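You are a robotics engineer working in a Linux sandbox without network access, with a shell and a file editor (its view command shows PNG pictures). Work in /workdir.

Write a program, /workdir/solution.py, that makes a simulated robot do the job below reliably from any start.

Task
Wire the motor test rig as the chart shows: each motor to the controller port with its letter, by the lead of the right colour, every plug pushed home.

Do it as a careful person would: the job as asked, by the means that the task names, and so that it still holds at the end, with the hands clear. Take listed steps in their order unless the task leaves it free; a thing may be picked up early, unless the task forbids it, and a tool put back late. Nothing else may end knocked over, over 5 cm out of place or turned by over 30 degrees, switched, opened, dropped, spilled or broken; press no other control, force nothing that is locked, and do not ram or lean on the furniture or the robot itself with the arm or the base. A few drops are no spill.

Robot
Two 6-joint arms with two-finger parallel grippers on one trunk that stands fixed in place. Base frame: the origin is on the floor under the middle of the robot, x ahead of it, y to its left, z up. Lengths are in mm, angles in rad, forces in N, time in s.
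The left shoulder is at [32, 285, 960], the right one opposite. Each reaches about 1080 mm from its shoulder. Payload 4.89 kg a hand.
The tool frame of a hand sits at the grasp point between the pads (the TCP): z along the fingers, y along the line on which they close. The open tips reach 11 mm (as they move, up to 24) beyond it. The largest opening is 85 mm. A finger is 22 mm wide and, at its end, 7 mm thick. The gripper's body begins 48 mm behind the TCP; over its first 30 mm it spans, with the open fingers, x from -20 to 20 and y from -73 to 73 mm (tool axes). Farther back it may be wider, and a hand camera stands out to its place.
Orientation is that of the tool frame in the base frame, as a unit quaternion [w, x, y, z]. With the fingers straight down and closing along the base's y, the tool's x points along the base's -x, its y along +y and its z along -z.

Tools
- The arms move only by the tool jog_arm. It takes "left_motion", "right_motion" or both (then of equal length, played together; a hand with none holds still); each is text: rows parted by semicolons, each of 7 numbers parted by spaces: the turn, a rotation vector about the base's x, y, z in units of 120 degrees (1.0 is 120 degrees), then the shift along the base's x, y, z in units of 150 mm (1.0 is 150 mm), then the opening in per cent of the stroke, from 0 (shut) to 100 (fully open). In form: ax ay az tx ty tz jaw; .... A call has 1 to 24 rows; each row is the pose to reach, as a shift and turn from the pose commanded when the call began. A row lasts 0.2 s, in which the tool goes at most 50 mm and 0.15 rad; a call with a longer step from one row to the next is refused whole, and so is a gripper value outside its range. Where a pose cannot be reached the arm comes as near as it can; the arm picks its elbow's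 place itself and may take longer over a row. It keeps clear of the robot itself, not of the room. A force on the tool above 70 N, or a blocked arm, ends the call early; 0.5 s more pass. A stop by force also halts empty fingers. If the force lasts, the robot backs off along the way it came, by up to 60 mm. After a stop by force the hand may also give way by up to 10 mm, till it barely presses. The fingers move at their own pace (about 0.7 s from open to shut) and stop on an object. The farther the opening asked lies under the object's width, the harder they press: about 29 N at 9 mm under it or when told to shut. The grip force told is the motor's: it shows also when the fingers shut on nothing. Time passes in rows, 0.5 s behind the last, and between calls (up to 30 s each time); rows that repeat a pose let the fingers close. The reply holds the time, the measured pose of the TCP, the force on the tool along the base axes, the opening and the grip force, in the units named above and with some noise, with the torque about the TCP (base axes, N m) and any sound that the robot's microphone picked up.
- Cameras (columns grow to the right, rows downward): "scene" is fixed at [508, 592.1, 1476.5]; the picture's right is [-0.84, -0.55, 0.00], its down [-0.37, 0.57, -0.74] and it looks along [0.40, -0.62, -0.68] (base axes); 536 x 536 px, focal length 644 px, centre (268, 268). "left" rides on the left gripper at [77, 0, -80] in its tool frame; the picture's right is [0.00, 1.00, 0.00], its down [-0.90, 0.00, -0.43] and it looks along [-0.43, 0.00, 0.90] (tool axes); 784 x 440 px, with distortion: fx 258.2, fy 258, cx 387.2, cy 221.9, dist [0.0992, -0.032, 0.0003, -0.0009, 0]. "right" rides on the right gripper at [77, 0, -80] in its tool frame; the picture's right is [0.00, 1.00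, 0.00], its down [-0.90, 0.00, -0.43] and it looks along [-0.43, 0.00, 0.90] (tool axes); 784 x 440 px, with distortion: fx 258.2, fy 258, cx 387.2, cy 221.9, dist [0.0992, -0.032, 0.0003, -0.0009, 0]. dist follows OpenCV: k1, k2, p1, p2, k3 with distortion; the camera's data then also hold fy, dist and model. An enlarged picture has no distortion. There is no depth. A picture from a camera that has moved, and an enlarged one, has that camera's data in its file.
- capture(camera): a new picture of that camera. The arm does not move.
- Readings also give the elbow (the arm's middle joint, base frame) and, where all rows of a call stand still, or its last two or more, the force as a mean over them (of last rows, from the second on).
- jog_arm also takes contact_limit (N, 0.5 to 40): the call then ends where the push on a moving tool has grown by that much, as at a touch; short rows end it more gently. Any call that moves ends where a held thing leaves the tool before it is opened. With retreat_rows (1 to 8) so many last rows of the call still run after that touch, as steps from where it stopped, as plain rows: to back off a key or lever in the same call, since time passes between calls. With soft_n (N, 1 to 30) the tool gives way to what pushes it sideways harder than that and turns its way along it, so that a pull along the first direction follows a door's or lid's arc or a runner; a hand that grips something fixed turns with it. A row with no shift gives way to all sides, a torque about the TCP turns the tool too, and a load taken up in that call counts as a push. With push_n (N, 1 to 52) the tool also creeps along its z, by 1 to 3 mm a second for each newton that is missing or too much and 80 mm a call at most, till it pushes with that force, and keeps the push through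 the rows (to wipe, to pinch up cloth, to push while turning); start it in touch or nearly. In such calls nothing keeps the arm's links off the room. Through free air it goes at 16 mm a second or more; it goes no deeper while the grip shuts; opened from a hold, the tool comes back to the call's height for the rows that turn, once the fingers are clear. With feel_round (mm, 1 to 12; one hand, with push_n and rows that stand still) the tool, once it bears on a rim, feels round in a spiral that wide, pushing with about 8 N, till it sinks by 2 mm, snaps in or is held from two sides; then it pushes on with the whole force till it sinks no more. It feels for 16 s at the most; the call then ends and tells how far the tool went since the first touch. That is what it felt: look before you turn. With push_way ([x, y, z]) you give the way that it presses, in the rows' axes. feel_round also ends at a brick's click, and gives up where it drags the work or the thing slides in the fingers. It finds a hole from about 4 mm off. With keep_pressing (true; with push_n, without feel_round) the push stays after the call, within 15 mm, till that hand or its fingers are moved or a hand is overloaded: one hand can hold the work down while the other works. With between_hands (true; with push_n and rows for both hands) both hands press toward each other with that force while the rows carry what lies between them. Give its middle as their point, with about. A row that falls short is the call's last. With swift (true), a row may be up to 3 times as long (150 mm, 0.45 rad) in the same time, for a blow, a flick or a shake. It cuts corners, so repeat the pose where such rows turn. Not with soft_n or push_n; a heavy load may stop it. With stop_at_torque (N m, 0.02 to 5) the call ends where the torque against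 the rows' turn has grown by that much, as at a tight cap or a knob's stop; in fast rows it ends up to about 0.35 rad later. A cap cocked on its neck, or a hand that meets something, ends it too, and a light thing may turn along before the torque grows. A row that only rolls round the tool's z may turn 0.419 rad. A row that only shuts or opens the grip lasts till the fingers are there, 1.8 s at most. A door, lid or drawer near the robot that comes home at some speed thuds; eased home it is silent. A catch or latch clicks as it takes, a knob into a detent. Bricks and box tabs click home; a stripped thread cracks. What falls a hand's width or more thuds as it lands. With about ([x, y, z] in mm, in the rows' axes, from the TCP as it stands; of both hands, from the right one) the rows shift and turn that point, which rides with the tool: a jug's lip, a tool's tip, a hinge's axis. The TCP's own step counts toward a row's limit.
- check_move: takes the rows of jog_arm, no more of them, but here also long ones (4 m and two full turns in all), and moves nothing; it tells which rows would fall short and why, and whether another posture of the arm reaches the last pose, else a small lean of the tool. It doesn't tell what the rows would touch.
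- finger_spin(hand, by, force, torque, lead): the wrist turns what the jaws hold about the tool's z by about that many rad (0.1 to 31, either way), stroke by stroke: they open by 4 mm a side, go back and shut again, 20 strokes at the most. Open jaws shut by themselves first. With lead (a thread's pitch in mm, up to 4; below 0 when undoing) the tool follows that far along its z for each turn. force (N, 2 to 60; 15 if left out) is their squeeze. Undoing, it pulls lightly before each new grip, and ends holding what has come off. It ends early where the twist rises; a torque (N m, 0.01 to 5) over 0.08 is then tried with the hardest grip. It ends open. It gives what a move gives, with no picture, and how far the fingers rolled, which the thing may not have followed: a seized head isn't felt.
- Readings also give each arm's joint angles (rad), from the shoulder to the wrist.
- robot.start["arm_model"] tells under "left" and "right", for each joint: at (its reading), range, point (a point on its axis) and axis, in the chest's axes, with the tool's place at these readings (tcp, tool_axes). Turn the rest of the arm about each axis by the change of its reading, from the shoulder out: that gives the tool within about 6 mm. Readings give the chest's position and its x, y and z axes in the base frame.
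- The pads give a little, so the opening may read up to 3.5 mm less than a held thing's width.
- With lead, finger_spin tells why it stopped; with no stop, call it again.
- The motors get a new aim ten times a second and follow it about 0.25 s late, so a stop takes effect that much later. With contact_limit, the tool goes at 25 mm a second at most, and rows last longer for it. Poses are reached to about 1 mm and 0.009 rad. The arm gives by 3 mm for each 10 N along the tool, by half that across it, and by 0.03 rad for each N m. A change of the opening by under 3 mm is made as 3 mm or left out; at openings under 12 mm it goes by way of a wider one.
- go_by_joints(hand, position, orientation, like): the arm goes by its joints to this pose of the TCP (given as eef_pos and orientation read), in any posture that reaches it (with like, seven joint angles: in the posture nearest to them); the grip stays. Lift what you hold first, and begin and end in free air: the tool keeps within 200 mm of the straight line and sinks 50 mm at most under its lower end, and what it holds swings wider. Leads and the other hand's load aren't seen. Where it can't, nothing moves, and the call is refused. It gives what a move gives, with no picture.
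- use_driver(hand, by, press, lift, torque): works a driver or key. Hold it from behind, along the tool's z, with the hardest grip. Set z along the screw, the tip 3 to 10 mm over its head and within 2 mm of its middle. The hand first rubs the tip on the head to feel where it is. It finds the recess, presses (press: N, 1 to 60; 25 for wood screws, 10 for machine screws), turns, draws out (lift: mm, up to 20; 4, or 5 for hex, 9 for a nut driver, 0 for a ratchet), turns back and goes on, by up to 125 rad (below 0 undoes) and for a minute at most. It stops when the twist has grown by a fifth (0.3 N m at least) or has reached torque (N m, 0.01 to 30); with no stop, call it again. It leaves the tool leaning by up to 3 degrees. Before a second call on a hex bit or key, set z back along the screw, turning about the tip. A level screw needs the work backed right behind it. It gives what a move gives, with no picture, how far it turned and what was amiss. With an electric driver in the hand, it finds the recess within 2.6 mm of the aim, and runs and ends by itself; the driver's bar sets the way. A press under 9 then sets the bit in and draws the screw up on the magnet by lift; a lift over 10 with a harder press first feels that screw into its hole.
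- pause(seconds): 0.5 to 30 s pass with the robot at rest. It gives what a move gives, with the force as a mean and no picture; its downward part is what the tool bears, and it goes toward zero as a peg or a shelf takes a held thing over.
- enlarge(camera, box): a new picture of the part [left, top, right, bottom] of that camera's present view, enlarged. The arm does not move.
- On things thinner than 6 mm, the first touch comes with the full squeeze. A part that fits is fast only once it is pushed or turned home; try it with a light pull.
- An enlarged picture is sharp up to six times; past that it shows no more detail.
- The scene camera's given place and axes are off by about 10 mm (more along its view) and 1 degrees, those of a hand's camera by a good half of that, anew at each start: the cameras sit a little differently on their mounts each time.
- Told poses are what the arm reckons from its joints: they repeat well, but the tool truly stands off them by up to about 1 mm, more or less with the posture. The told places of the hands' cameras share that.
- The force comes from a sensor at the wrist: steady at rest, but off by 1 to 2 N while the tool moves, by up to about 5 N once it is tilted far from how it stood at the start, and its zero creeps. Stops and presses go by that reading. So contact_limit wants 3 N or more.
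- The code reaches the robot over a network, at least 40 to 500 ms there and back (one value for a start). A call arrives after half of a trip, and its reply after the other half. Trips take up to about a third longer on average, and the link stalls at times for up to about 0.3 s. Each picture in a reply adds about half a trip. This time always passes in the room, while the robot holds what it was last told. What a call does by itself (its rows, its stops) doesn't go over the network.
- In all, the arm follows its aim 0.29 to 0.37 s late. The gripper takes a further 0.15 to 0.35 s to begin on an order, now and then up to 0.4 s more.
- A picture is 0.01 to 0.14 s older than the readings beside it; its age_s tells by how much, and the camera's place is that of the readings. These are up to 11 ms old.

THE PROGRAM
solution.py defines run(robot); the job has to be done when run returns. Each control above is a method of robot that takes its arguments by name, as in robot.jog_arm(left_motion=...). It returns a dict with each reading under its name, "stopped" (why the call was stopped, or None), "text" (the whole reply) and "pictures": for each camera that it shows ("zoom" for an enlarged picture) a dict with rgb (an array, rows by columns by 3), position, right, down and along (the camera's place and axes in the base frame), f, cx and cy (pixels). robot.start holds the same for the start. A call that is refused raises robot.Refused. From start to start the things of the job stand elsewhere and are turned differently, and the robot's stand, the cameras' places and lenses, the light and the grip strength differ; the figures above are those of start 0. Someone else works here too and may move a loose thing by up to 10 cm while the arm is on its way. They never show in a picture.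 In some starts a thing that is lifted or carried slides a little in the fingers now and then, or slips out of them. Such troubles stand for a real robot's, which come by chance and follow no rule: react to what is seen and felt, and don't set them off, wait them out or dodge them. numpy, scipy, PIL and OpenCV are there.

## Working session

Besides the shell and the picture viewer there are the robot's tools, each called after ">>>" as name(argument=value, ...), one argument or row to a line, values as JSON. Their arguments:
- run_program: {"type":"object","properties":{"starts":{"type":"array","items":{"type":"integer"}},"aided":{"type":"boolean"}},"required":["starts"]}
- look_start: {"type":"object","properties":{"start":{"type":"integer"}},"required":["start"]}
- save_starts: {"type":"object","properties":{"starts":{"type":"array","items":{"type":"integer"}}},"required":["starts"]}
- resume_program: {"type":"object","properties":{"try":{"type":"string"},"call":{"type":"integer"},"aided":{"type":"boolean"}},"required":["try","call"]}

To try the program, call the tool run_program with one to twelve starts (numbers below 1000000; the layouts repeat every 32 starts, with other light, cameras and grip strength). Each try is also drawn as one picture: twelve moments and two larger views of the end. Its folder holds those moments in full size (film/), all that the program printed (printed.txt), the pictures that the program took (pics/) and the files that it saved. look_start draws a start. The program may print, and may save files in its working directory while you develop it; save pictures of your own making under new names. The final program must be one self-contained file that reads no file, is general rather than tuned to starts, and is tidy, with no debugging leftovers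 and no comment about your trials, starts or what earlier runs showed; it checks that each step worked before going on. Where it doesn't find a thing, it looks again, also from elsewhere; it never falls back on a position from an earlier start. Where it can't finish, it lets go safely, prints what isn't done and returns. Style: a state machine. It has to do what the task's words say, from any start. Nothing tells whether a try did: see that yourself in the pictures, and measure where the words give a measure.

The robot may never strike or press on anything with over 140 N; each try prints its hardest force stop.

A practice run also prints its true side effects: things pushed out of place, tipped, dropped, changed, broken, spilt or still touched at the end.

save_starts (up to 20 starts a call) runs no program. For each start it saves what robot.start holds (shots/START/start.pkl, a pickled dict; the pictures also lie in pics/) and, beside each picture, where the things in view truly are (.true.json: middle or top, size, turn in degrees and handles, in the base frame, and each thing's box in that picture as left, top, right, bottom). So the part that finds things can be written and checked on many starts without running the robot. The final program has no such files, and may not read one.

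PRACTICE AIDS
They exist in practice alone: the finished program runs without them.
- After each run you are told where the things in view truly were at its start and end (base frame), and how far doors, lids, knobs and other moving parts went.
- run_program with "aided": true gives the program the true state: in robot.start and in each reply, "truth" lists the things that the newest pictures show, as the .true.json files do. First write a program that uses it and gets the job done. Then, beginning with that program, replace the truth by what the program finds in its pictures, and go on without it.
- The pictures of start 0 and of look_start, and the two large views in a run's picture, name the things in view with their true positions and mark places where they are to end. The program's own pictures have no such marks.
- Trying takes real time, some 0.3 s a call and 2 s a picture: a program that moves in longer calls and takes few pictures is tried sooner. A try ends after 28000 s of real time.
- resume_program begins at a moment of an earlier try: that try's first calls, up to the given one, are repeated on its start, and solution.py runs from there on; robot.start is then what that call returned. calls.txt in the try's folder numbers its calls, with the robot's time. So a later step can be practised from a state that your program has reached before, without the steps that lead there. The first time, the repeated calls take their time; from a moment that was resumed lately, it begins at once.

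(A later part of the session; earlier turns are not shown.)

>>> run_program(
  starts=[160,161,162,163,164,165,166,167,168,169,170,171],
)

```text
start 160: the program ran to its end; ended at 1160 s after 535 calls; force stops 0; side effects: none; picture: runs/065_start160/film.png
truly, at the start (base frame, mm): red lead middle [849.0, 46.0, 752.0]; red plug middle [941.0, 54.0, 755.0], turned -6.0 degrees; red plug middle [938.0, 20.0, 755.0], turned -6.0 degrees; green lead middle [857.0, -32.0, 752.0]; green plug middle [943.0, -70.0, 755.0], turned -43.0 degrees; green plug middle [924.0, -98.0, 755.0], turned -25.0 degrees; blue lead middle [720.0, -131.0, 752.0]; blue plug middle [813.0, -136.0, 755.0], turned -3.0 degrees; blue plug middle [805.0, -169.0, 755.0], turned -13.0 degrees; yellow lead middle [786.0, -221.0, 752.0]; yellow plug middle [879.0, -209.0, 755.0], turned 1.0 degrees; yellow plug middle [877.0, -243.0, 755.0], turned -5.0 degrees; white lead middle [731.0, -297.0, 752.0]; white plug middle [822.0, -274.0, 755.0], turned 4.0 degrees; white plug middle [824.0, -307.0, 755.0], turned 2.0 degrees; motor test rig middle [799.0, 178.0, 784.0], turned -82.0 degrees
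truly, at the end (base frame, mm): red lead middle [784.0, 172.0, 866.0]; red plug middle [823.0, 186.0, 822.0], turned 98.0 degrees; red plug middle [753.0, 249.0, 798.0], turned -83.0 degrees; green lead middle [776.0, 147.0, 882.0]; green plug middle [837.0, 74.0, 822.0], turned 97.0 degrees; green plug middle [759.0, 214.0, 798.0], turned 97.0 degrees; blue lead middle [760.0, 243.0, 887.0]; blue plug middle [807.0, 299.0, 822.0], turned 99.0 degrees; blue plug middle [763.0, 178.0, 798.0], turned 98.0 degrees; yellow lead middle [778.0, 134.0, 895.0]; yellow plug middle [768.0, 142.0, 798.0], turned -83.0 degrees; yellow plug middle [830.0, 130.0, 822.0], turned -84.0 degrees; white lead middle [763.0, 182.0, 883.0]; white plug middle [815.0, 243.0, 822.0], turned 98.0 degrees; white plug middle [772.0, 107.0, 798.0], turned 98.0 degrees; motor test rig middle [799.0, 183.0, 783.0], turned -82.0 degrees
filled 10 todo [] real 2426

start 161: the program ran to its end; ended at 1169 s after 579 calls; force stops 0; side effects: none; picture: runs/065_start161/film.png
truly, at the start (base frame, mm): red lead middle [800.0, 34.0, 752.0]; red plug middle [890.0, 11.0, 755.0], turned -150.0 degrees; red plug middle [876.0, -20.0, 755.0], turned -37.0 degrees; green lead middle [860.0, -54.0, 752.0]; green plug middle [949.0, -25.0, 755.0], turned -1.0 degrees; green plug middle [954.0, -59.0, 755.0], turned 16.0 degrees; blue lead middle [932.0, -141.0, 752.0]; blue plug middle [1025.0, -142.0, 755.0], turned -11.0 degrees; blue plug middle [1018.0, -176.0, 755.0], turned -8.0 degrees; yellow lead middle [794.0, -205.0, 752.0]; yellow plug middle [887.0, -210.0, 755.0], turned -10.0 degrees; yellow plug middle [879.0, -243.0, 755.0], turned -16.0 degrees; white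 lead middle [870.0, -270.0, 752.0]; white plug middle [964.0, -270.0, 755.0], turned -17.0 degrees; white plug middle [958.0, -303.0, 755.0], turned -4.0 degrees; motor test rig middle [824.0, 196.0, 784.0], turned -100.0 degrees
truly, at the end (base frame, mm): red lead middle [794.0, 220.0, 882.0]; red plug middle [842.0, 199.0, 822.0], turned 77.0 degrees; red plug middle [796.0, 281.0, 798.0], turned 79.0 degrees; green lead middle [782.0, 168.0, 886.0]; green plug middle [821.0, 87.0, 823.0], turned 78.0 degrees; green plug middle [789.0, 245.0, 798.0], turned 79.0 degrees; blue lead middle [822.0, 254.0, 890.0]; blue plug middle [863.0, 311.0, 822.0], turned 79.0 degrees; blue plug middle [782.0, 210.0, 798.0], turned -100.0 degrees; yellow lead middle [801.0, 112.0, 855.0]; yellow plug middle [832.0, 143.0, 822.0], turned 81.0 degrees; yellow plug middle [776.0, 175.0, 798.0], turned -102.0 degrees; white lead middle [787.0, 206.0, 886.0]; white plug middle [852.0, 255.0, 822.0], turned 81.0 degrees; white plug middle [769.0, 140.0, 798.0], turned 80.0 degrees; motor test rig middle [818.0, 204.0, 783.0], turned -101.0 degrees
SB 283 red let_hang>together>go something slipped in the left fingers
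SB 307 red let_hang>together>go something slipped in the left fingers
filled 10 todo [] real 2501

start 162: the program ran to its end; ended at 967 s after 460 calls; force stops 0; side effects: none; picture: runs/065_start162/film.png
truly, at the start (base frame, mm): red lead middle [747.0, 29.0, 752.0]; red plug middle [832.0, 65.0, 755.0], turned 14.0 degrees; red plug middle [840.0, 32.0, 755.0], turned 27.0 degrees; green lead middle [609.0, -76.0, 752.0]; green plug middle [691.0, -30.0, 755.0], turned 8.0 degrees; green plug middle [702.0, -62.0, 755.0], turned -16.0 degrees; blue lead middle [782.0, -42.0, 752.0]; blue plug middle [874.0, -27.0, 755.0], turned -5.0 degrees; blue plug middle [873.0, -61.0, 755.0], turned -26.0 degrees; yellow lead middle [841.0, -80.0, 752.0]; yellow plug middle [937.0, -77.0, 755.0], turned -26.0 degrees; yellow plug middle [920.0, -107.0, 755.0], turned -84.0 degrees; white lead middle [712.0, -229.0, 752.0]; white plug middle [804.0, -212.0, 755.0], turned -7.0 degrees; white plug middle [804.0, -246.0, 755.0], turned 6.0 degrees; motor test rig middle [706.0, 215.0, 783.0], turned -91.0 degrees
truly, at the end (base frame, mm): red lead middle [677.0, 223.0, 876.0]; red plug middle [730.0, 215.0, 822.0], turned 87.0 degrees; red plug middle [672.0, 288.0, 798.0], turned 90.0 degrees; green lead middle [684.0, 163.0, 843.0]; green plug middle [727.0, 101.0, 822.0], turned 86.0 degrees; green plug middle [671.0, 252.0, 798.0], turned 91.0 degrees; blue lead middle [704.0, 265.0, 891.0]; blue plug middle [732.0, 329.0, 822.0], turned 89.0 degrees; blue plug middle [670.0, 216.0, 798.0], turned -91.0 degrees; yellow lead middle [688.0, 118.0, 837.0]; yellow plug middle [729.0, 158.0, 822.0], turned 90.0 degrees; yellow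 plug middle [669.0, 180.0, 798.0], turned -93.0 degrees; white lead middle [681.0, 208.0, 891.0]; white plug middle [731.0, 272.0, 822.0], turned 90.0 degrees; white plug middle [667.0, 144.0, 798.0], turned 89.0 degrees; motor test rig middle [706.0, 215.0, 783.0], turned -91.0 degrees
truly, parts that move: laptop lid turns from 0 (shut) to 115 (open) degrees: -0 at the start, -0 to -0 on the way, -0 at the end
filled 10 todo [] real 2252

start 163: the program ran to its end; ended at 990 s after 534 calls; force stops 0; side effects: none; picture: runs/065_start163/film.png
truly, at the start (base frame, mm): red lead middle [835.0, 6.0, 754.0]; red plug middle [927.0, 7.0, 755.0], turned -42.0 degrees; red plug middle [924.0, -10.0, 755.0], turned -179.0 degrees; green lead middle [861.0, -41.0, 753.0]; green plug middle [949.0, -69.0, 755.0], turned -113.0 degrees; green plug middle [934.0, -100.0, 755.0], turned -57.0 degrees; blue lead middle [743.0, -135.0, 752.0]; blue plug middle [836.0, -129.0, 755.0], turned -7.0 degrees; blue plug middle [832.0, -163.0, 755.0], turned -4.0 degrees; yellow lead middle [904.0, -261.0, 752.0]; yellow plug middle [985.0, -216.0, 755.0], turned 23.0 degrees; yellow plug middle [996.0, -248.0, 755.0], turned 17.0 degrees; white lead middle [727.0, -273.0, 752.0]; white plug middle [820.0, -261.0, 755.0], turned 1.0 degrees; white plug middle [818.0, -295.0, 755.0], turned -5.0 degrees; motor test rig middle [810.0, 187.0, 783.0], turned -85.0 degrees
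truly, at the end (base frame, mm): red lead middle [783.0, 206.0, 884.0]; red plug middle [833.0, 201.0, 822.0], turned 94.0 degrees; red plug middle [767.0, 268.0, 798.0], turned 94.0 degrees; green lead middle [788.0, 158.0, 888.0]; green plug middle [842.0, 87.0, 822.0], turned 93.0 degrees; green plug middle [770.0, 232.0, 798.0], turned 93.0 degrees; blue lead middle [793.0, 239.0, 887.0]; blue plug middle [824.0, 315.0, 822.0], turned 94.0 degrees; blue plug middle [773.0, 196.0, 798.0], turned -85.0 degrees; yellow lead middle [785.0, 171.0, 891.0]; yellow plug middle [776.0, 160.0, 798.0], turned -86.0 degrees; yellow plug middle [837.0, 144.0, 822.0], turned -87.0 degrees; white lead middle [774.0, 210.0, 875.0]; white plug middle [829.0, 258.0, 822.0], turned 95.0 degrees; white plug middle [779.0, 125.0, 798.0], turned 95.0 degrees; motor test rig middle [809.0, 199.0, 783.0], turned -86.0 degrees
SB 442 blue let_hang>together>go something slipped in the left fingers
filled 10 todo [] real 2191

start 164: the program ran to its end; ended at 868 s after 465 calls; force stops 0; side effects: none; picture: runs/065_start164/film.png
truly, at the start (base frame, mm): red lead middle [830.0, 54.0, 752.0]; red plug middle [918.0, 74.0, 755.0], turned 11.0 degrees; red plug middle [923.0, 41.0, 755.0], turned 12.0 degrees; green lead middle [747.0, 23.0, 752.0]; green plug middle [840.0, 20.0, 755.0], turned -17.0 degrees; green plug middle [833.0, -13.0, 755.0], turned -4.0 degrees; blue lead middle [697.0, -82.0, 752.0]; blue plug middle [782.0, -43.0, 755.0], turned 15.0 degrees; blue plug middle [790.0, -76.0, 755.0], turned 18.0 degrees; yellow lead middle [829.0, -109.0, 752.0]; yellow plug middle [917.0, -78.0, 755.0], turned 13.0 degrees; yellow plug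 middle [922.0, -112.0, 755.0], turned 7.0 degrees; white lead middle [826.0, -190.0, 752.0]; white plug middle [917.0, -170.0, 755.0], turned -5.0 degrees; white plug middle [918.0, -204.0, 755.0], turned 8.0 degrees; motor test rig middle [791.0, 292.0, 783.0], turned -86.0 degrees
truly, at the end (base frame, mm): red lead middle [767.0, 289.0, 877.0]; red plug middle [815.0, 293.0, 822.0], turned 93.0 degrees; red plug middle [750.0, 361.0, 798.0], turned 93.0 degrees; green lead middle [763.0, 259.0, 881.0]; green plug middle [821.0, 180.0, 823.0], turned 93.0 degrees; green plug middle [753.0, 326.0, 798.0], turned 93.0 degrees; blue lead middle [755.0, 355.0, 886.0]; blue plug middle [808.0, 407.0, 822.0], turned 94.0 degrees; blue plug middle [755.0, 290.0, 798.0], turned 94.0 degrees; yellow lead middle [797.0, 198.0, 852.0]; yellow plug middle [818.0, 237.0, 822.0], turned 96.0 degrees; yellow plug middle [757.0, 254.0, 798.0], turned -88.0 degrees; white lead middle [757.0, 293.0, 883.0]; white plug middle [811.0, 350.0, 822.0], turned 95.0 degrees; white plug middle [760.0, 218.0, 798.0], turned 94.0 degrees; motor test rig middle [791.0, 292.0, 783.0], turned -86.0 degrees
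filled 10 todo [] real 2027

start 165: the program ran to its end; ended at 1087 s after 563 calls; force stops 0; side effects: none; picture: runs/065_start165/film.png
truly, at the start (base frame, mm): red lead middle [909.0, 151.0, 752.0]; red plug middle [1001.0, 140.0, 755.0], turned 120.0 degrees; red plug middle [991.0, 108.0, 755.0], turned -16.0 degrees; green lead middle [937.0, 18.0, 752.0]; green plug middle [1030.0, 27.0, 755.0], turned -11.0 degrees; green plug middle [1027.0, -7.0, 755.0], turned 2.0 degrees; blue lead middle [944.0, -100.0, 752.0]; blue plug middle [1035.0, -82.0, 755.0], turned 0.0 degrees; blue plug middle [1035.0, -116.0, 755.0], turned 4.0 degrees; yellow lead middle [820.0, -209.0, 752.0]; yellow plug middle [899.0, -159.0, 755.0], turned 21.0 degrees; yellow plug middle [911.0, -191.0, 755.0], turned 24.0 degrees; white lead middle [905.0, -249.0, 752.0]; white plug middle [992.0, -217.0, 755.0], turned -5.0 degrees; white plug middle [998.0, -250.0, 755.0], turned 15.0 degrees; motor test rig middle [854.0, 232.0, 784.0], turned -98.0 degrees
truly, at the end (base frame, mm): red lead middle [820.0, 264.0, 892.0]; red plug middle [867.0, 234.0, 822.0], turned 79.0 degrees; red plug middle [818.0, 315.0, 798.0], turned 81.0 degrees; green lead middle [809.0, 199.0, 886.0]; green plug middle [849.0, 122.0, 822.0], turned 79.0 degrees; green plug middle [813.0, 279.0, 798.0], turned 80.0 degrees; blue lead middle [821.0, 307.0, 886.0]; blue plug middle [884.0, 347.0, 822.0], turned 82.0 degrees; blue plug middle [807.0, 244.0, 798.0], turned 81.0 degrees; yellow lead middle [810.0, 212.0, 890.0]; yellow plug middle [858.0, 178.0, 823.0], turned 81.0 degrees; yellow plug middle [802.0, 208.0, 798.0], turned 81.0 degrees; white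 lead middle [811.0, 241.0, 888.0]; white plug middle [796.0, 173.0, 798.0], turned -98.0 degrees; white plug middle [875.0, 291.0, 822.0], turned -99.0 degrees; motor test rig middle [843.0, 238.0, 783.0], turned -99.0 degrees
truly, parts that move: laptop lid turns from 0 (shut) to 115 (open) degrees: -0 at the start, -0 to -0 on the way, -0 at the end
SB 113 green let_hang>together>go something slipped in the left fingers
filled 10 todo [] real 2367

start 166: the program ran to its end; ended at 1519 s after 749 calls; force stops 0; side effects: mr green lead out on the floor; mr green lead in on the floor; picture: runs/065_start166/film.png
truly, at the start (base frame, mm): red lead middle [786.0, -94.0, 752.0]; red plug middle [850.0, -26.0, 755.0], turned 44.0 degrees; red plug middle [863.0, -46.0, 755.0], turned 58.0 degrees; green lead middle [874.0, -116.0, 752.0]; green plug middle [963.0, -92.0, 755.0], turned -163.0 degrees; green plug middle [967.0, -126.0, 755.0], turned 6.0 degrees; blue lead middle [734.0, -206.0, 752.0]; blue plug middle [823.0, -206.0, 755.0], turned -99.0 degrees; blue plug middle [827.0, -231.0, 755.0], turned -5.0 degrees; yellow lead middle [859.0, -249.0, 752.0]; yellow plug middle [929.0, -184.0, 755.0], turned 33.0 degrees; yellow plug middle [944.0, -214.0, 755.0], turned 29.0 degrees; white lead middle [725.0, -308.0, 752.0]; white plug middle [817.0, -323.0, 755.0], turned -14.0 degrees; white plug middle [806.0, -355.0, 755.0], turned -12.0 degrees; motor test rig middle [811.0, 161.0, 783.0], turned -98.0 degrees
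truly, at the end (base frame, mm): red lead middle [791.0, 176.0, 843.0]; red plug middle [785.0, 238.0, 798.0], turned -97.0 degrees; red plug middle [835.0, 158.0, 822.0], turned -99.0 degrees; green lead middle [474.0, 4.0, 4.0]; green plug middle [560.0, 64.0, 5.0], turned -138.0 degrees; green plug middle [505.0, 35.0, 5.0], turned 173.0 degrees; blue lead middle [789.0, 232.0, 886.0]; blue plug middle [850.0, 271.0, 822.0], turned 83.0 degrees; blue plug middle [775.0, 167.0, 798.0], turned 82.0 degrees; yellow lead middle [778.0, 94.0, 890.0]; yellow plug middle [770.0, 131.0, 798.0], turned -97.0 degrees; yellow plug middle [827.0, 102.0, 823.0], turned -99.0 degrees; white lead middle [779.0, 170.0, 885.0]; white plug middle [843.0, 215.0, 822.0], turned 83.0 degrees; white plug middle [765.0, 96.0, 798.0], turned 81.0 degrees; motor test rig middle [811.0, 162.0, 783.0], turned -98.0 degrees
truly, parts that move: laptop lid turns from 0 (shut) to 115 (open) degrees: -0 at the start, -0 to -0 on the way, -0 at the end
SB 72 green plug_motor>check_rig the rig's sockets are not to be seen
SB 97 green plug_motor>check_rig the rig's sockets are not to be seen
SB 121 green plug_motor>check_rig the rig's sockets are not to be seen
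SB 193 green find_loose could not find a loose green plug
SB 260 green find_loose could not find a loose green plug
SB 327 green find_loose could not find a loose green plug
SB 394 green find_loose could not find a loose green plug
filled 8 todo [] real 2792

start 167: the program ran to its end; ended at 1082 s after 540 calls; force stops 0; side effects: none; picture: runs/065_start167/film.png
truly, at the start (base frame, mm): red lead middle [824.0, 157.0, 753.0]; red plug middle [911.0, 124.0, 755.0], turned 113.0 degrees; red plug middle [893.0, 95.0, 755.0], turned 17.0 degrees; green lead middle [864.0, -24.0, 753.0]; green plug middle [917.0, 60.0, 755.0], turned 49.0 degrees; green plug middle [960.0, -4.0, 755.0], turned -154.0 degrees; blue lead middle [941.0, -43.0, 754.0]; blue plug middle [1035.0, -62.0, 755.0], turned -104.0 degrees; blue plug middle [1014.0, -98.0, 755.0], turned -115.0 degrees; yellow lead middle [789.0, -114.0, 752.0]; yellow plug middle [879.0, -119.0, 755.0], turned -23.0 degrees; yellow plug middle [879.0, -135.0, 755.0], turned -15.0 degrees; white lead middle [822.0, -165.0, 752.0]; white plug middle [915.0, -172.0, 755.0], turned -26.0 degrees; white plug middle [906.0, -205.0, 755.0], turned -8.0 degrees
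truly, at the end (base frame, mm): red lead middle [868.0, 347.0, 884.0]; red plug middle [919.0, 331.0, 822.0], turned 86.0 degrees; red plug middle [863.0, 407.0, 798.0], turned 86.0 degrees; green lead middle [865.0, 285.0, 885.0]; green plug middle [861.0, 371.0, 798.0], turned -94.0 degrees; green plug middle [912.0, 218.0, 822.0], turned -96.0 degrees; blue lead middle [885.0, 386.0, 892.0]; blue plug middle [926.0, 445.0, 822.0], turned 86.0 degrees; blue plug middle [858.0, 335.0, 798.0], turned -94.0 degrees; yellow lead middle [865.0, 292.0, 896.0]; yellow plug middle [856.0, 299.0, 798.0], turned -94.0 degrees; yellow plug middle [915.0, 275.0, 822.0], turned -95.0 degrees; white lead middle [863.0, 334.0, 886.0]; white plug middle [922.0, 388.0, 822.0], turned 88.0 degrees; white plug middle [854.0, 264.0, 798.0], turned 87.0 degrees; motor test rig middle [894.0, 333.0, 783.0], turned -94.0 degrees
filled 10 todo [] real 2316

start 168: the program ran to its end; ended at 1047 s after 550 calls; force stops 0; side effects: none; picture: runs/065_start168/film.png
truly, at the start (base frame, mm): red lead middle [787.0, 115.0, 752.0]; red plug middle [875.0, 143.0, 755.0], turned 39.0 degrees; red plug middle [879.0, 110.0, 755.0], turned 11.0 degrees; green lead middle [752.0, -4.0, 752.0]; green plug middle [838.0, 32.0, 755.0], turned 5.0 degrees; green plug middle [845.0, -2.0, 755.0], turned 18.0 degrees; blue lead middle [850.0, -64.0, 752.0]; blue plug middle [942.0, -77.0, 755.0], turned -18.0 degrees; blue plug middle [931.0, -109.0, 755.0], turned -15.0 degrees; yellow lead middle [787.0, -125.0, 752.0]; yellow plug middle [876.0, -154.0, 755.0], turned -25.0 degrees; yellow plug middle [860.0, -184.0, 755.0], turned -30.0 degrees; white lead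 middle [820.0, -222.0, 752.0]; white plug middle [913.0, -219.0, 755.0], turned -15.0 degrees; white plug middle [908.0, -252.0, 755.0], turned -2.0 degrees; motor test rig middle [715.0, 235.0, 784.0], turned -80.0 degrees
truly, at the end (base frame, mm): red lead middle [705.0, 230.0, 866.0]; red plug middle [742.0, 245.0, 822.0], turned 100.0 degrees; red plug middle [670.0, 304.0, 798.0], turned -81.0 degrees; green lead middle [699.0, 201.0, 881.0]; green plug middle [677.0, 269.0, 798.0], turned -80.0 degrees; green plug middle [762.0, 133.0, 822.0], turned -81.0 degrees; blue lead middle [687.0, 294.0, 892.0]; blue plug middle [721.0, 357.0, 822.0], turned 101.0 degrees; blue plug middle [683.0, 234.0, 798.0], turned 100.0 degrees; yellow lead middle [736.0, 148.0, 850.0]; yellow plug middle [752.0, 189.0, 822.0], turned 103.0 degrees; yellow plug middle [690.0, 198.0, 798.0], turned -81.0 degrees; white lead middle [685.0, 237.0, 885.0]; white plug middle [732.0, 301.0, 822.0], turned 101.0 degrees; white plug middle [696.0, 163.0, 798.0], turned 101.0 degrees; motor test rig middle [718.0, 240.0, 783.0], turned -80.0 degrees
filled 10 todo [] real 2216

start 169: the program ran to its end; ended at 820 s after 457 calls; force stops 0; side effects: none; picture: runs/065_start169/film.png
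truly, at the start (base frame, mm): red lead middle [835.0, 22.0, 754.0]; red plug middle [924.0, 52.0, 755.0], turned -55.0 degrees; red plug middle [926.0, 23.0, 755.0], turned -167.0 degrees; green lead middle [784.0, -17.0, 754.0]; green plug middle [873.0, -32.0, 755.0], turned -14.0 degrees; green plug middle [871.0, -49.0, 755.0], turned 60.0 degrees; blue lead middle [729.0, -151.0, 752.0]; blue plug middle [802.0, -94.0, 755.0], turned 23.0 degrees; blue plug middle [818.0, -124.0, 755.0], turned 3.0 degrees; yellow lead middle [861.0, -127.0, 752.0]; yellow plug middle [941.0, -74.0, 755.0], turned 15.0 degrees; yellow plug middle [947.0, -108.0, 755.0], turned 7.0 degrees; white lead middle [866.0, -228.0, 752.0]; white plug middle [959.0, -218.0, 755.0], turned -11.0 degrees; white plug middle [956.0, -252.0, 755.0], turned 2.0 degrees; motor test rig middle [844.0, 262.0, 783.0], turned -90.0 degrees
truly, at the end (base frame, mm): red lead middle [807.0, 277.0, 879.0]; red plug middle [808.0, 334.0, 798.0], turned -90.0 degrees; red plug middle [868.0, 262.0, 822.0], turned -91.0 degrees; green lead middle [813.0, 202.0, 867.0]; green plug middle [867.0, 148.0, 822.0], turned 88.0 degrees; green plug middle [808.0, 297.0, 798.0], turned 90.0 degrees; blue lead middle [813.0, 325.0, 886.0]; blue plug middle [808.0, 262.0, 798.0], turned -90.0 degrees; blue plug middle [868.0, 376.0, 822.0], turned -91.0 degrees; yellow lead middle [825.0, 211.0, 898.0]; yellow plug middle [807.0, 226.0, 798.0], turned -90.0 degrees; yellow plug middle [868.0, 205.0, 822.0], turned -91.0 degrees; white lead middle [813.0, 260.0, 888.0]; white plug middle [868.0, 319.0, 822.0], turned 91.0 degrees; white plug middle [807.0, 190.0, 798.0], turned 91.0 degrees; motor test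 rig middle [844.0, 262.0, 783.0], turned -90.0 degrees
filled 10 todo [] real 1920

start 170: the program ran to its end; ended at 1025 s after 483 calls; force stops 0; side effects: none; picture: runs/065_start170/film.png
truly, at the start (base frame, mm): red lead middle [679.0, -13.0, 752.0]; red plug middle [762.0, 30.0, 755.0], turned 14.0 degrees; red plug middle [772.0, -2.0, 755.0], turned 28.0 degrees; green lead middle [731.0, -73.0, 753.0]; green plug middle [831.0, -60.0, 755.0], turned 71.0 degrees; green plug middle [805.0, -137.0, 763.0], turned -80.0 degrees; blue lead middle [814.0, -113.0, 754.0]; blue plug middle [875.0, -42.0, 755.0], turned -52.0 degrees; blue plug middle [895.0, -69.0, 755.0], turned -9.0 degrees; yellow lead middle [882.0, -161.0, 754.0]; yellow plug middle [971.0, -184.0, 755.0], turned 67.0 degrees; yellow plug middle [960.0, -214.0, 755.0], turned 53.0 degrees; white lead middle [881.0, -237.0, 752.0]; white plug middle [967.0, -273.0, 755.0], turned -39.0 degrees; white plug middle [949.0, -301.0, 755.0], turned -26.0 degrees; motor test rig middle [786.0, 212.0, 783.0], turned -93.0 degrees
truly, at the end (base frame, mm): red lead middle [765.0, 207.0, 866.0]; red plug middle [753.0, 286.0, 798.0], turned 85.0 degrees; red plug middle [810.0, 211.0, 823.0], turned -93.0 degrees; green lead middle [757.0, 180.0, 877.0]; green plug middle [752.0, 250.0, 798.0], turned -94.0 degrees; green plug middle [803.0, 97.0, 822.0], turned -95.0 degrees; blue lead middle [756.0, 277.0, 887.0]; blue plug middle [749.0, 215.0, 798.0], turned -93.0 degrees; blue plug middle [816.0, 325.0, 822.0], turned -92.0 degrees; yellow lead middle [784.0, 119.0, 848.0]; yellow plug middle [806.0, 154.0, 822.0], turned 89.0 degrees; yellow plug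 middle [747.0, 178.0, 798.0], turned -95.0 degrees; white lead middle [746.0, 222.0, 879.0]; white plug middle [813.0, 268.0, 822.0], turned 88.0 degrees; white plug middle [745.0, 143.0, 798.0], turned 87.0 degrees; motor test rig middle [785.0, 212.0, 783.0], turned -93.0 degrees
filled 10 todo [] real 2394

start 171: the program ran to its end; ended at 919 s after 463 calls; force stops 0; side effects: none; picture: runs/065_start171/film.png
truly, at the start (base frame, mm): red lead middle [783.0, 79.0, 754.0]; red plug middle [870.0, 44.0, 755.0], turned -89.0 degrees; red plug middle [850.0, 14.0, 755.0], turned 147.0 degrees; green lead middle [840.0, 9.0, 753.0]; green plug middle [933.0, -14.0, 755.0], turned -82.0 degrees; green plug middle [905.0, -62.0, 758.0], turned -129.0 degrees; blue lead middle [938.0, -117.0, 752.0]; blue plug middle [1030.0, -128.0, 755.0], turned -21.0 degrees; blue plug middle [1020.0, -160.0, 755.0], turned -11.0 degrees; yellow lead middle [916.0, -51.0, 752.0]; yellow plug middle [1008.0, -37.0, 755.0], turned -8.0 degrees; yellow plug middle [1007.0, -72.0, 755.0], turned 112.0 degrees; white lead middle [818.0, -267.0, 752.0]; white plug middle [898.0, -219.0, 755.0], turned 14.0 degrees; white plug middle [910.0, -251.0, 755.0], turned 27.0 degrees
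truly, at the end (base frame, mm): red lead middle [849.0, 270.0, 866.0]; red plug middle [893.0, 273.0, 822.0], turned 90.0 degrees; red plug middle [832.0, 344.0, 798.0], turned -91.0 degrees; green lead middle [853.0, 223.0, 863.0]; green plug middle [893.0, 159.0, 822.0], turned 88.0 degrees; green plug middle [833.0, 308.0, 798.0], turned 91.0 degrees; blue lead middle [874.0, 317.0, 890.0]; blue plug middle [892.0, 387.0, 822.0], turned 91.0 degrees; blue plug middle [832.0, 272.0, 798.0], turned -89.0 degrees; yellow lead middle [838.0, 244.0, 892.0]; yellow plug middle [893.0, 216.0, 822.0], turned 89.0 degrees; yellow plug middle [832.0, 236.0, 798.0], turned 90.0 degrees; white lead middle [845.0, 260.0, 890.0]; white plug middle [892.0, 330.0, 822.0], turned 92.0 degrees; white plug middle [832.0, 200.0, 798.0], turned 91.0 degrees; motor test rig middle [868.0, 273.0, 783.0], turned -90.0 degrees
filled 10 todo [] real 2059
```

```bash
cd /workdir; cp -r src src_065; ls runs/065_start166 | head -80; wc -l src/*.py; cat runs/065_start166/log.txt | head -80
```

```text
calls.txt
film
film.png
log.txt
moves.txt
peek_074_fail.jpg
peek_098_fail.jpg
peek_122_fail.jpg
peek_194_fail.jpg
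peek_261_fail.jpg
peek_328_fail.jpg
peek_395_fail.jpg
peek_481_plug_port.jpg
peek_568_plug_port.jpg
peek_654_plug_port.jpg
peek_742_plug_port.jpg
pics
printed.txt
solution.py
state_000_find_rig.bin
state_002_measure_rig.bin
state_018_study_chart.bin
state_020_clear_rig.bin
state_025_choose_lead.bin
state_025_find_lead.bin
state_027_pick_cord.bin
state_034_lift_lead.bin
state_035_unhook.bin
state_039_take_first.bin
state_051_let_hang.bin
state_054_pinch_second.bin
state_066_plug_motor.bin
state_074_recover.bin
state_078_let_hang.bin
state_079_pinch_second.bin
state_091_plug_motor.bin
state_098_recover.bin
state_102_let_hang.bin
state_103_pinch_second.bin
state_115_plug_motor.bin
state_122_recover.bin
state_132_find_rig.bin
state_134_measure_rig.bin
state_150_clear_rig.bin
state_155_choose_lead.bin
state_155_find_lead.bin
state_187_find_loose.bin
state_194_recover.bin
state_199_find_rig.bin
state_201_measure_rig.bin
state_217_clear_rig.bin
state_222_choose_lead.bin
state_222_find_lead.bin
state_254_find_loose.bin
state_261_recover.bin
state_266_find_rig.bin
state_268_measure_rig.bin
state_284_clear_rig.bin
state_289_choose_lead.bin
state_289_find_lead.bin
state_321_find_loose.bin
state_328_recover.bin
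state_333_find_rig.bin
state_335_measure_rig.bin
state_351_clear_rig.bin
state_356_choose_lead.bin
state_356_find_lead.bin
state_388_find_loose.bin
state_395_recover.bin
state_396_give_up.bin
state_398_choose_lead.bin
state_398_find_lead.bin
state_400_pick_cord.bin
state_407_lift_lead.bin
state_408_unhook.bin
state_412_take_first.bin
state_423_let_hang.bin
state_427_pinch_second.bin
state_440_plug_motor.bin
state_455_take_second.bin
   483 src/a_core.py
   159 src/b_rig.py
   116 src/c_chart.py
    39 src/chaos.py
   163 src/d_leads.py
   127 src/dev.py
   117 src/e_room.py
   244 src/f_plug.py
   931 src/h_job.py
    15 src/main.py
    32 src/probe1.py
    19 src/probe10.py
     8 src/probe11.py
    18 src/probe12.py
     7 src/probe13.py
    10 src/probe14.py
    10 src/probe15.py
    11 src/probe16.py
    19 src/probe17.py
    32 src/probe2.py
     5 src/probe3.py
    34 src/probe4.py
    15 src/probe5.py
    15 src/probe6.py
    22 src/probe7.py
    23 src/probe8.py
    27 src/probe9.py
    20 src/t60.py
    13 src/t61.py
  2734 total
-- find_rig None call 0 pic 1 t 0.0
-- measure_rig None call 2 pic 2 t 2.5
-- study_chart None call 18 pic 9 t 35.1
-- clear_rig None call 20 pic 10 t 39.0
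pinned []
-- choose_lead None call 25 pic 12 t 49.9
-- find_lead green call 25 pic 12 t 49.9
lead 261 False []
-- pick_cord green call 27 pic 13 t 52.9
touch 2.2971987389212245 lean 0.0 [ 151.   -246.27    2.  ]
-- lift_lead green call 34 pic 14 t 65.3
-- unhook green call 35 pic 14 t 69.5
-- take_first green call 39 pic 16 t 76.8
plug fit 1.549006258485627 (array([0.76, 0.82]), array([-0.  ,  0.19,  0.14, -0.14]))
plug p=[  3.3   -8.87 -24.54] tilt=10.7 nose=[-0.06 -0.18 -0.98] wide_az=-106.7
close fit [0.75 0.82 0.76] [-0.58  0.44  0.37] [ 0.41  0.28 -0.28]
gap 14.8
-- let_hang green call 51 pic 19 t 98.2
-- pinch_second green call 54 pic 19 t 106.3
plug fit 1.5332456397375345 (array([0.85, 0.72]), array([ 0.11, -0.05, -0.08,  0.13]))
plug p=[-0.23 -8.96 -2.12] tilt=6.4 nose=[-0.05 -0.1  -0.99] wide_az=-39.8
close fit [0.81 0.72 0.72] [-0.05  0.14 -0.19] [-0.29 -0.29 -0.22]
gap 15.2
-- plug_motor green call 66 pic 22 t 132.5
rig [ -81.18 -103.37    0.  ] -2.390668416520041 [2 3 4]
rig [-24.91 -21.44   0.  ] 10.151252712245007 [2 4]
rig [-3.01 -2.1   0.  ] -0.3179594714882711 [3]
SETBACK green ['plug_motor', 'check_rig'] Setback("the rig's sockets are not to be seen")
-- recover green call 74 pic 25 t 140.5
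-- let_hang green call 78 pic 25 t 161.0
-- pinch_second green call 79 pic 25 t 165.1
plug fit 1.4884851001631507 (array([0.76, 0.75]), array([ 0.1 , -0.03, -0.02,  0.07]))
plug p=[ 10.51 -15.09  -9.37] tilt=6.5 nose=[-0.05 -0.1  -0.99] wide_az=-38.7
close fit [0.73 0.7  0.69] [ 0.04 -0.01  0.02] [-0.58 -1.05 -0.26]
gap 14.8
-- plug_motor green call 91 pic 28 t 188.3
rig [-59.68 -57.56   0.  ] 2.1603364864906562 [8 9]
rig [-34.81 -33.05   0.  ] -23.52631279333479 [2 4 8 9]
rig [ 29.94 -95.67   0.  ] 12.10655094325812 [2 3 4 7]
SETBACK green ['plug_motor', 'check_rig'] Setback("the rig's sockets are not to be seen")
-- recover green call 98 pic 31 t 196.4
-- let_hang green call 102 pic 31 t 213.7
-- pinch_second green call 103 pic 31 t 218.1
plug fit 1.4464016002051925 (array([0.77, 0.76]), array([-0.07, -0.01,  0.03, -0.  ]))
plug p=[ 17.11 -17.25 -14.64] tilt=6.5 nose=[-0.01 -0.11 -0.99] wide_az=-41.5
close fit [0.77 0.73 0.79] [-0.33  0.15  0.05] [0.08 0.18 0.16]
gap 14.8
-- plug_motor green call 115 pic 34 t 241.3
rig [ -23.85 -134.09    0.  ] 14.74327144976156 [2 7 8 9]
rig [-7.76  1.66  0.  ] 0.0 [4]
rig [-13.7  -33.32   0.  ] -0.6343357085405086 [2 8 9]
SETBACK green ['plug_motor', 'check_rig'] Setback("the rig's sockets are not to be seen")
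-- recover green call 122 pic 37 t 249.2
-- find_rig green call 132 pic 37 t 284.2
-- measure_rig green call 134 pic 38 t 287.1
-- clear_rig green call 150 pic 45 t 319.8
pinned []
-- choose_lead green call 155 pic 47 t 331.8
-- find_lead green call 155 pic 47 t 331.8
-- find_loose green call 187 pic 63 t 389.4
places
SETBACK green ['find_loose'] Setback('could not find a loose green plug')
-- recover green call 194 pic 66 t 400.4
-- find_rig green call 199 pic 66 t 409.4
-- measure_rig green call 201 pic 67 t 411.8
-- clear_rig green call 217 pic 74 t 443.9
pinned []
-- choose_lead green call 222 pic 76 t 455.4
-- find_lead green call 222 pic 76 t 455.4
-- find_loose green call 254 pic 92 t 512.7
places
SETBACK green ['find_loose'] Setback('could not find a loose green plug')
-- recover green call 261 pic 95 t 523.7
-- find_rig green call 266 pic 95 t 532.8
-- measure_rig green call 268 pic 96 t 535.2
-- clear_rig green call 284 pic 103 t 566.9
pinned []
-- choose_lead green call 289 pic 105 t 578.5
-- find_lead green call 289 pic 105 t 578.5
-- find_loose green call 321 pic 121 t 635.4
```

```bash
cd /workdir; cat src/b_rig.py
```

```text
# ---------------------------------------------------------------- the rig

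BENCH_HEIGHT = 750.0  # first guess; the rig's sockets give the measured one
PORT_PITCH, MOTOR_PITCH, ROW_GAP = 36.0, 57.0, 60.0
PORT_HEIGHT, MOTOR_HEIGHT = 44.0, 68.0
# Socket mouths, ports first, from left to right. Rig frame: on the bench under the middle port, x to the motors.
SOCKETS = np.array([(0, PORT_PITCH * k, PORT_HEIGHT) for k in (2, 1, 0, -1, -2)]
                   + [(ROW_GAP, MOTOR_PITCH * k, MOTOR_HEIGHT) for k in (2, 1, 0, -1, -2)])
MOTOR_GRIP, MOTOR_DEPTH = (69.5, 0, 61), 43.0  # the TCP's place for lifting the rig, and the width there
RIG_CORNERS = np.array([(x, y, z) for x, z in ((-41, 0), (-41, 12), (45, 70), (100, 66), (112, 42), (112, 0))
                        for y in (-147, 147)])
# Middles and half sizes of the board, the controller, its ports and the motors.
RIG_BOXES = [((35, 0, 5), (76, 146, 5)), ((-10, 0, 17), (25, 100, 17)), ((0, 0, 22), (10, 82, 22)),
             ((72, 0, 31), (26, 138, 31)), ((60, 0, 34), (10, 124, 34))]


def find_slots(view):
    """Pixel middles of the dark, convex holes in bright patches."""
    grey = blur(view.rgb.min(2), 0.7)
    reach = int(view.f / 25) | 1
    bright = (grey > 0.58 * cv2.dilate(grey, np.ones((reach, reach), np.uint8))) & (grey > 40)
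    contours, tree = cv2.findContours(bright.astype(np.uint8), cv2.RETR_CCOMP, cv2.CHAIN_APPROX_NONE)
    middles = []
    for contour, links in zip(contours, tree[0] if contours else ()):
        m = cv2.moments(contour)
        size = m["m00"] / view.f ** 2
        if links[3] >= 0 and 1e-4 < size < 8e-3 and m["m00"] > 0.88 * cv2.contourArea(cv2.convexHull(contour)):
            middles.append((m["m10"] / m["m00"], m["m01"] / m["m00"]))
    return np.array(middles).reshape(-1, 2)


def match_slots(view, slots, rig, tolerance):
    """The sockets that have a slot within tolerance (mm) of where they should show, and those slots."""
    if not len(slots):
        return np.zeros(0, int), slots
    sockets = rig.to_world(SOCKETS)
    apart = np.linalg.norm(view.project(sockets)[:, None] - slots, axis=2) / view.scale(sockets.mean(0))
    seen = np.flatnonzero(apart.min(1) < tolerance)
    return seen, slots[apart.argmin(1)[seen]]


def pair_slots(view, rig):
    """Like match_slots, for a camera or a rig that may be off by some 30 mm."""
    slots = find_slots(view)
    expected = view.project(rig.to_world(SOCKETS))
    scale = view.scale(rig.to_world(SOCKETS.mean(0)))
    shifts = sorted((s - e for s in slots for e in expected if norm(s - e) < 34 * scale), key=norm) or [np.zeros(2)]
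    shift = max(shifts, key=lambda d: len(match_slots(view, slots - d, rig, 7)[0]))
    seen, pixels = match_slots(view, slots - shift, rig, 7)
    if len(seen) < 5 or seen.min() > 4 or seen.max() < 5:
        return seen[:0], pixels[:0]
    warp = cv2.estimateAffine2D(pixels + shift, expected[seen], ransacReprojThreshold=2.5 * scale)[0]
    if warp is None:
        return seen[:0], pixels[:0]
    seen, pixels = match_slots(view, slots @ warp[:, :2].T + warp[:, 2], rig, 3)
    return seen, np.linalg.solve(warp[:, :2], (pixels - warp[:, 2]).T).T


def rig_frame(x):
    return Pose(x[:3], turn(Z * x[3]))


def spot_rig(view):
    """The rig's frame from one picture, or None."""
    slots = find_slots(view)
    best, most = None, 6
    for bench in BENCH_HEIGHT + np.array([0, -25, 25, -50, 50]):
        points = view.on_level(slots, bench + PORT_HEIGHT)
            for steps in (2, 3, 4):
                if abs(norm(a - b) / steps - PORT_PITCH) > 2.5:
                    continue
                for first in range(5 - steps):
                    middle = a + (b - a) * (2 - first) / steps
                    x = np.r_[middle[:2], bench, azimuth(a - b) - math.pi / 2]
                    count = len(match_slots(view, slots, rig_frame(x), 7)[0])
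                    if count > most:
                        best, most = x, count
    if best is None:
        return None
    seen, pixels = match_slots(view, slots, rig_frame(best), 7)
    return rig_frame(least_squares(lambda x: (view.project(rig_frame(x).to_world(SOCKETS[seen])) - pixels).ravel(),
                                   best, loss="soft_l1").x)


def calibrate(views, rig):
    """Fit the rig's frame and how the cameras sit on their mounts to pictures (hand, view) of the slots."""
    matches = [(hand, view, *pair_slots(view, rig)) for hand, view in views]
    matches = [m for m in matches if len(m[2]) >= 5]
    if sum(m[0] == "left" for m in matches) < 3 or sum(m[0] == "right" for m in matches) < 1:
        raise Setback("too few pictures show the rig's sockets")

    def mounts(x):
        return {h: Pose(m[:3], turn(m[3:] / 300)) for h, m in zip(HANDS, x[4:].reshape(2, 6))}

    def misfit(x):
        sockets, mount, out = rig_frame(x).to_world(SOCKETS), mounts(x), []
        for hand, view, seen, pixels in matches:
            view.pose = view.told @ mount[hand]
            out.append((view.project(sockets[seen]) - pixels).ravel() * (1.0 if hand == "left" else 0.3))
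        return np.concatenate(out + [0.15 * x[4:]])

    fit = least_squares(misfit, np.r_[rig.p, azimuth(rig.R[:, 0]), np.zeros(12)], loss="soft_l1", x_scale="jac")
    if np.median(np.abs(misfit(fit.x))) > 1.2:
        raise Setback("the pictures of the rig do not agree")
    return rig_frame(fit.x), mounts(fit.x)


def socket_white(views, rig):
    """The colour in which these pictures show the white sockets."""
    rims = rig.to_world(SOCKETS[:, None] + [[0, 6, 0], [0, -6, 0]]).reshape(-1, 3)
    return np.median(np.vstack([view.sample(rims[view.shows(rims)]) for view in views]), axis=0)


def find_plugs(view, colour, scale):
    """Pixel middles of the patches of a colour that are too thick for a cord."""
    mask = (lead_map(view.rgb, colour, scale) > 0.5).astype(np.uint8)
    return cv2.connectedComponentsWithStats(cv2.morphologyEx(mask, cv2.MORPH_OPEN, disc(3.8 * scale)))[3][1:]


def track_rig(view, rig, plugs):
    """The rig's frame, brought up to date by its empty slots and its plugs (socket: colour); the sockets seen."""
    scale, yaw = view.scale(rig.to_world(SOCKETS.mean(0))), azimuth(rig.R[:, 0])
    pixels = {c: find_plugs(view, c, scale) for c in set(plugs.values())}
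    pixels[None] = find_slots(view)
    filled = np.isin(np.arange(len(SOCKETS)), list(plugs))
    marks = SOCKETS + np.outer(filled, Z) * PLUG_BODY / 2
    found = np.full((len(marks), 1 + max(map(len, pixels.values())), 3), 1e6)
    for k, mark in enumerate(marks):
        points = view.on_level(pixels[plugs.get(k)], rig.p[2] + mark[2])
        found[k, :len(points)] = points

    def pairs(x):
        apart = np.linalg.norm(found - rig_frame(x).to_world(marks)[:, None], axis=2)
        seen = np.flatnonzero(apart.min(1) < 4.5)
        return seen, found[seen, apart.argmin(1)[seen]]

    def merit(x):
        moved = norm(x[:3] - rig.p) + 100 * abs(x[3] - yaw)
        return len(pairs(x)[0]) - moved / 150 - 1.1 * (moved > 12)

    guesses = [np.r_[rig.p, yaw]]
    for k, spin in itertools.product(range(len(marks)), np.arange(-30, 31, 2) * DEG):
        origins = found[k] - turn(Z * (yaw + spin)) @ marks[k]
        guesses += [np.r_[origin, yaw + spin] for origin in origins if norm(origin - rig.p) < 140]
    best = max(guesses, key=merit)
    seen, points = pairs(best)

    def flat(v):
        return rig_frame([*v[:2], rig.p[2], v[2]])

    def misfit(v):
        # A plug's middle is known far less well than a slot's.
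        apart = (flat(v).to_world(marks[seen]) - points) * np.where(filled[seen], 0.1, 1.0)[:, None]
        return np.r_[apart.ravel(), (v - best[[0, 1, 3]]) * [0.15, 0.15, 20]]

    return flat(least_squares(misfit, best[[0, 1, 3]], loss="soft_l1", x_scale=[1, 1, 0.01]).x), list(seen)
```

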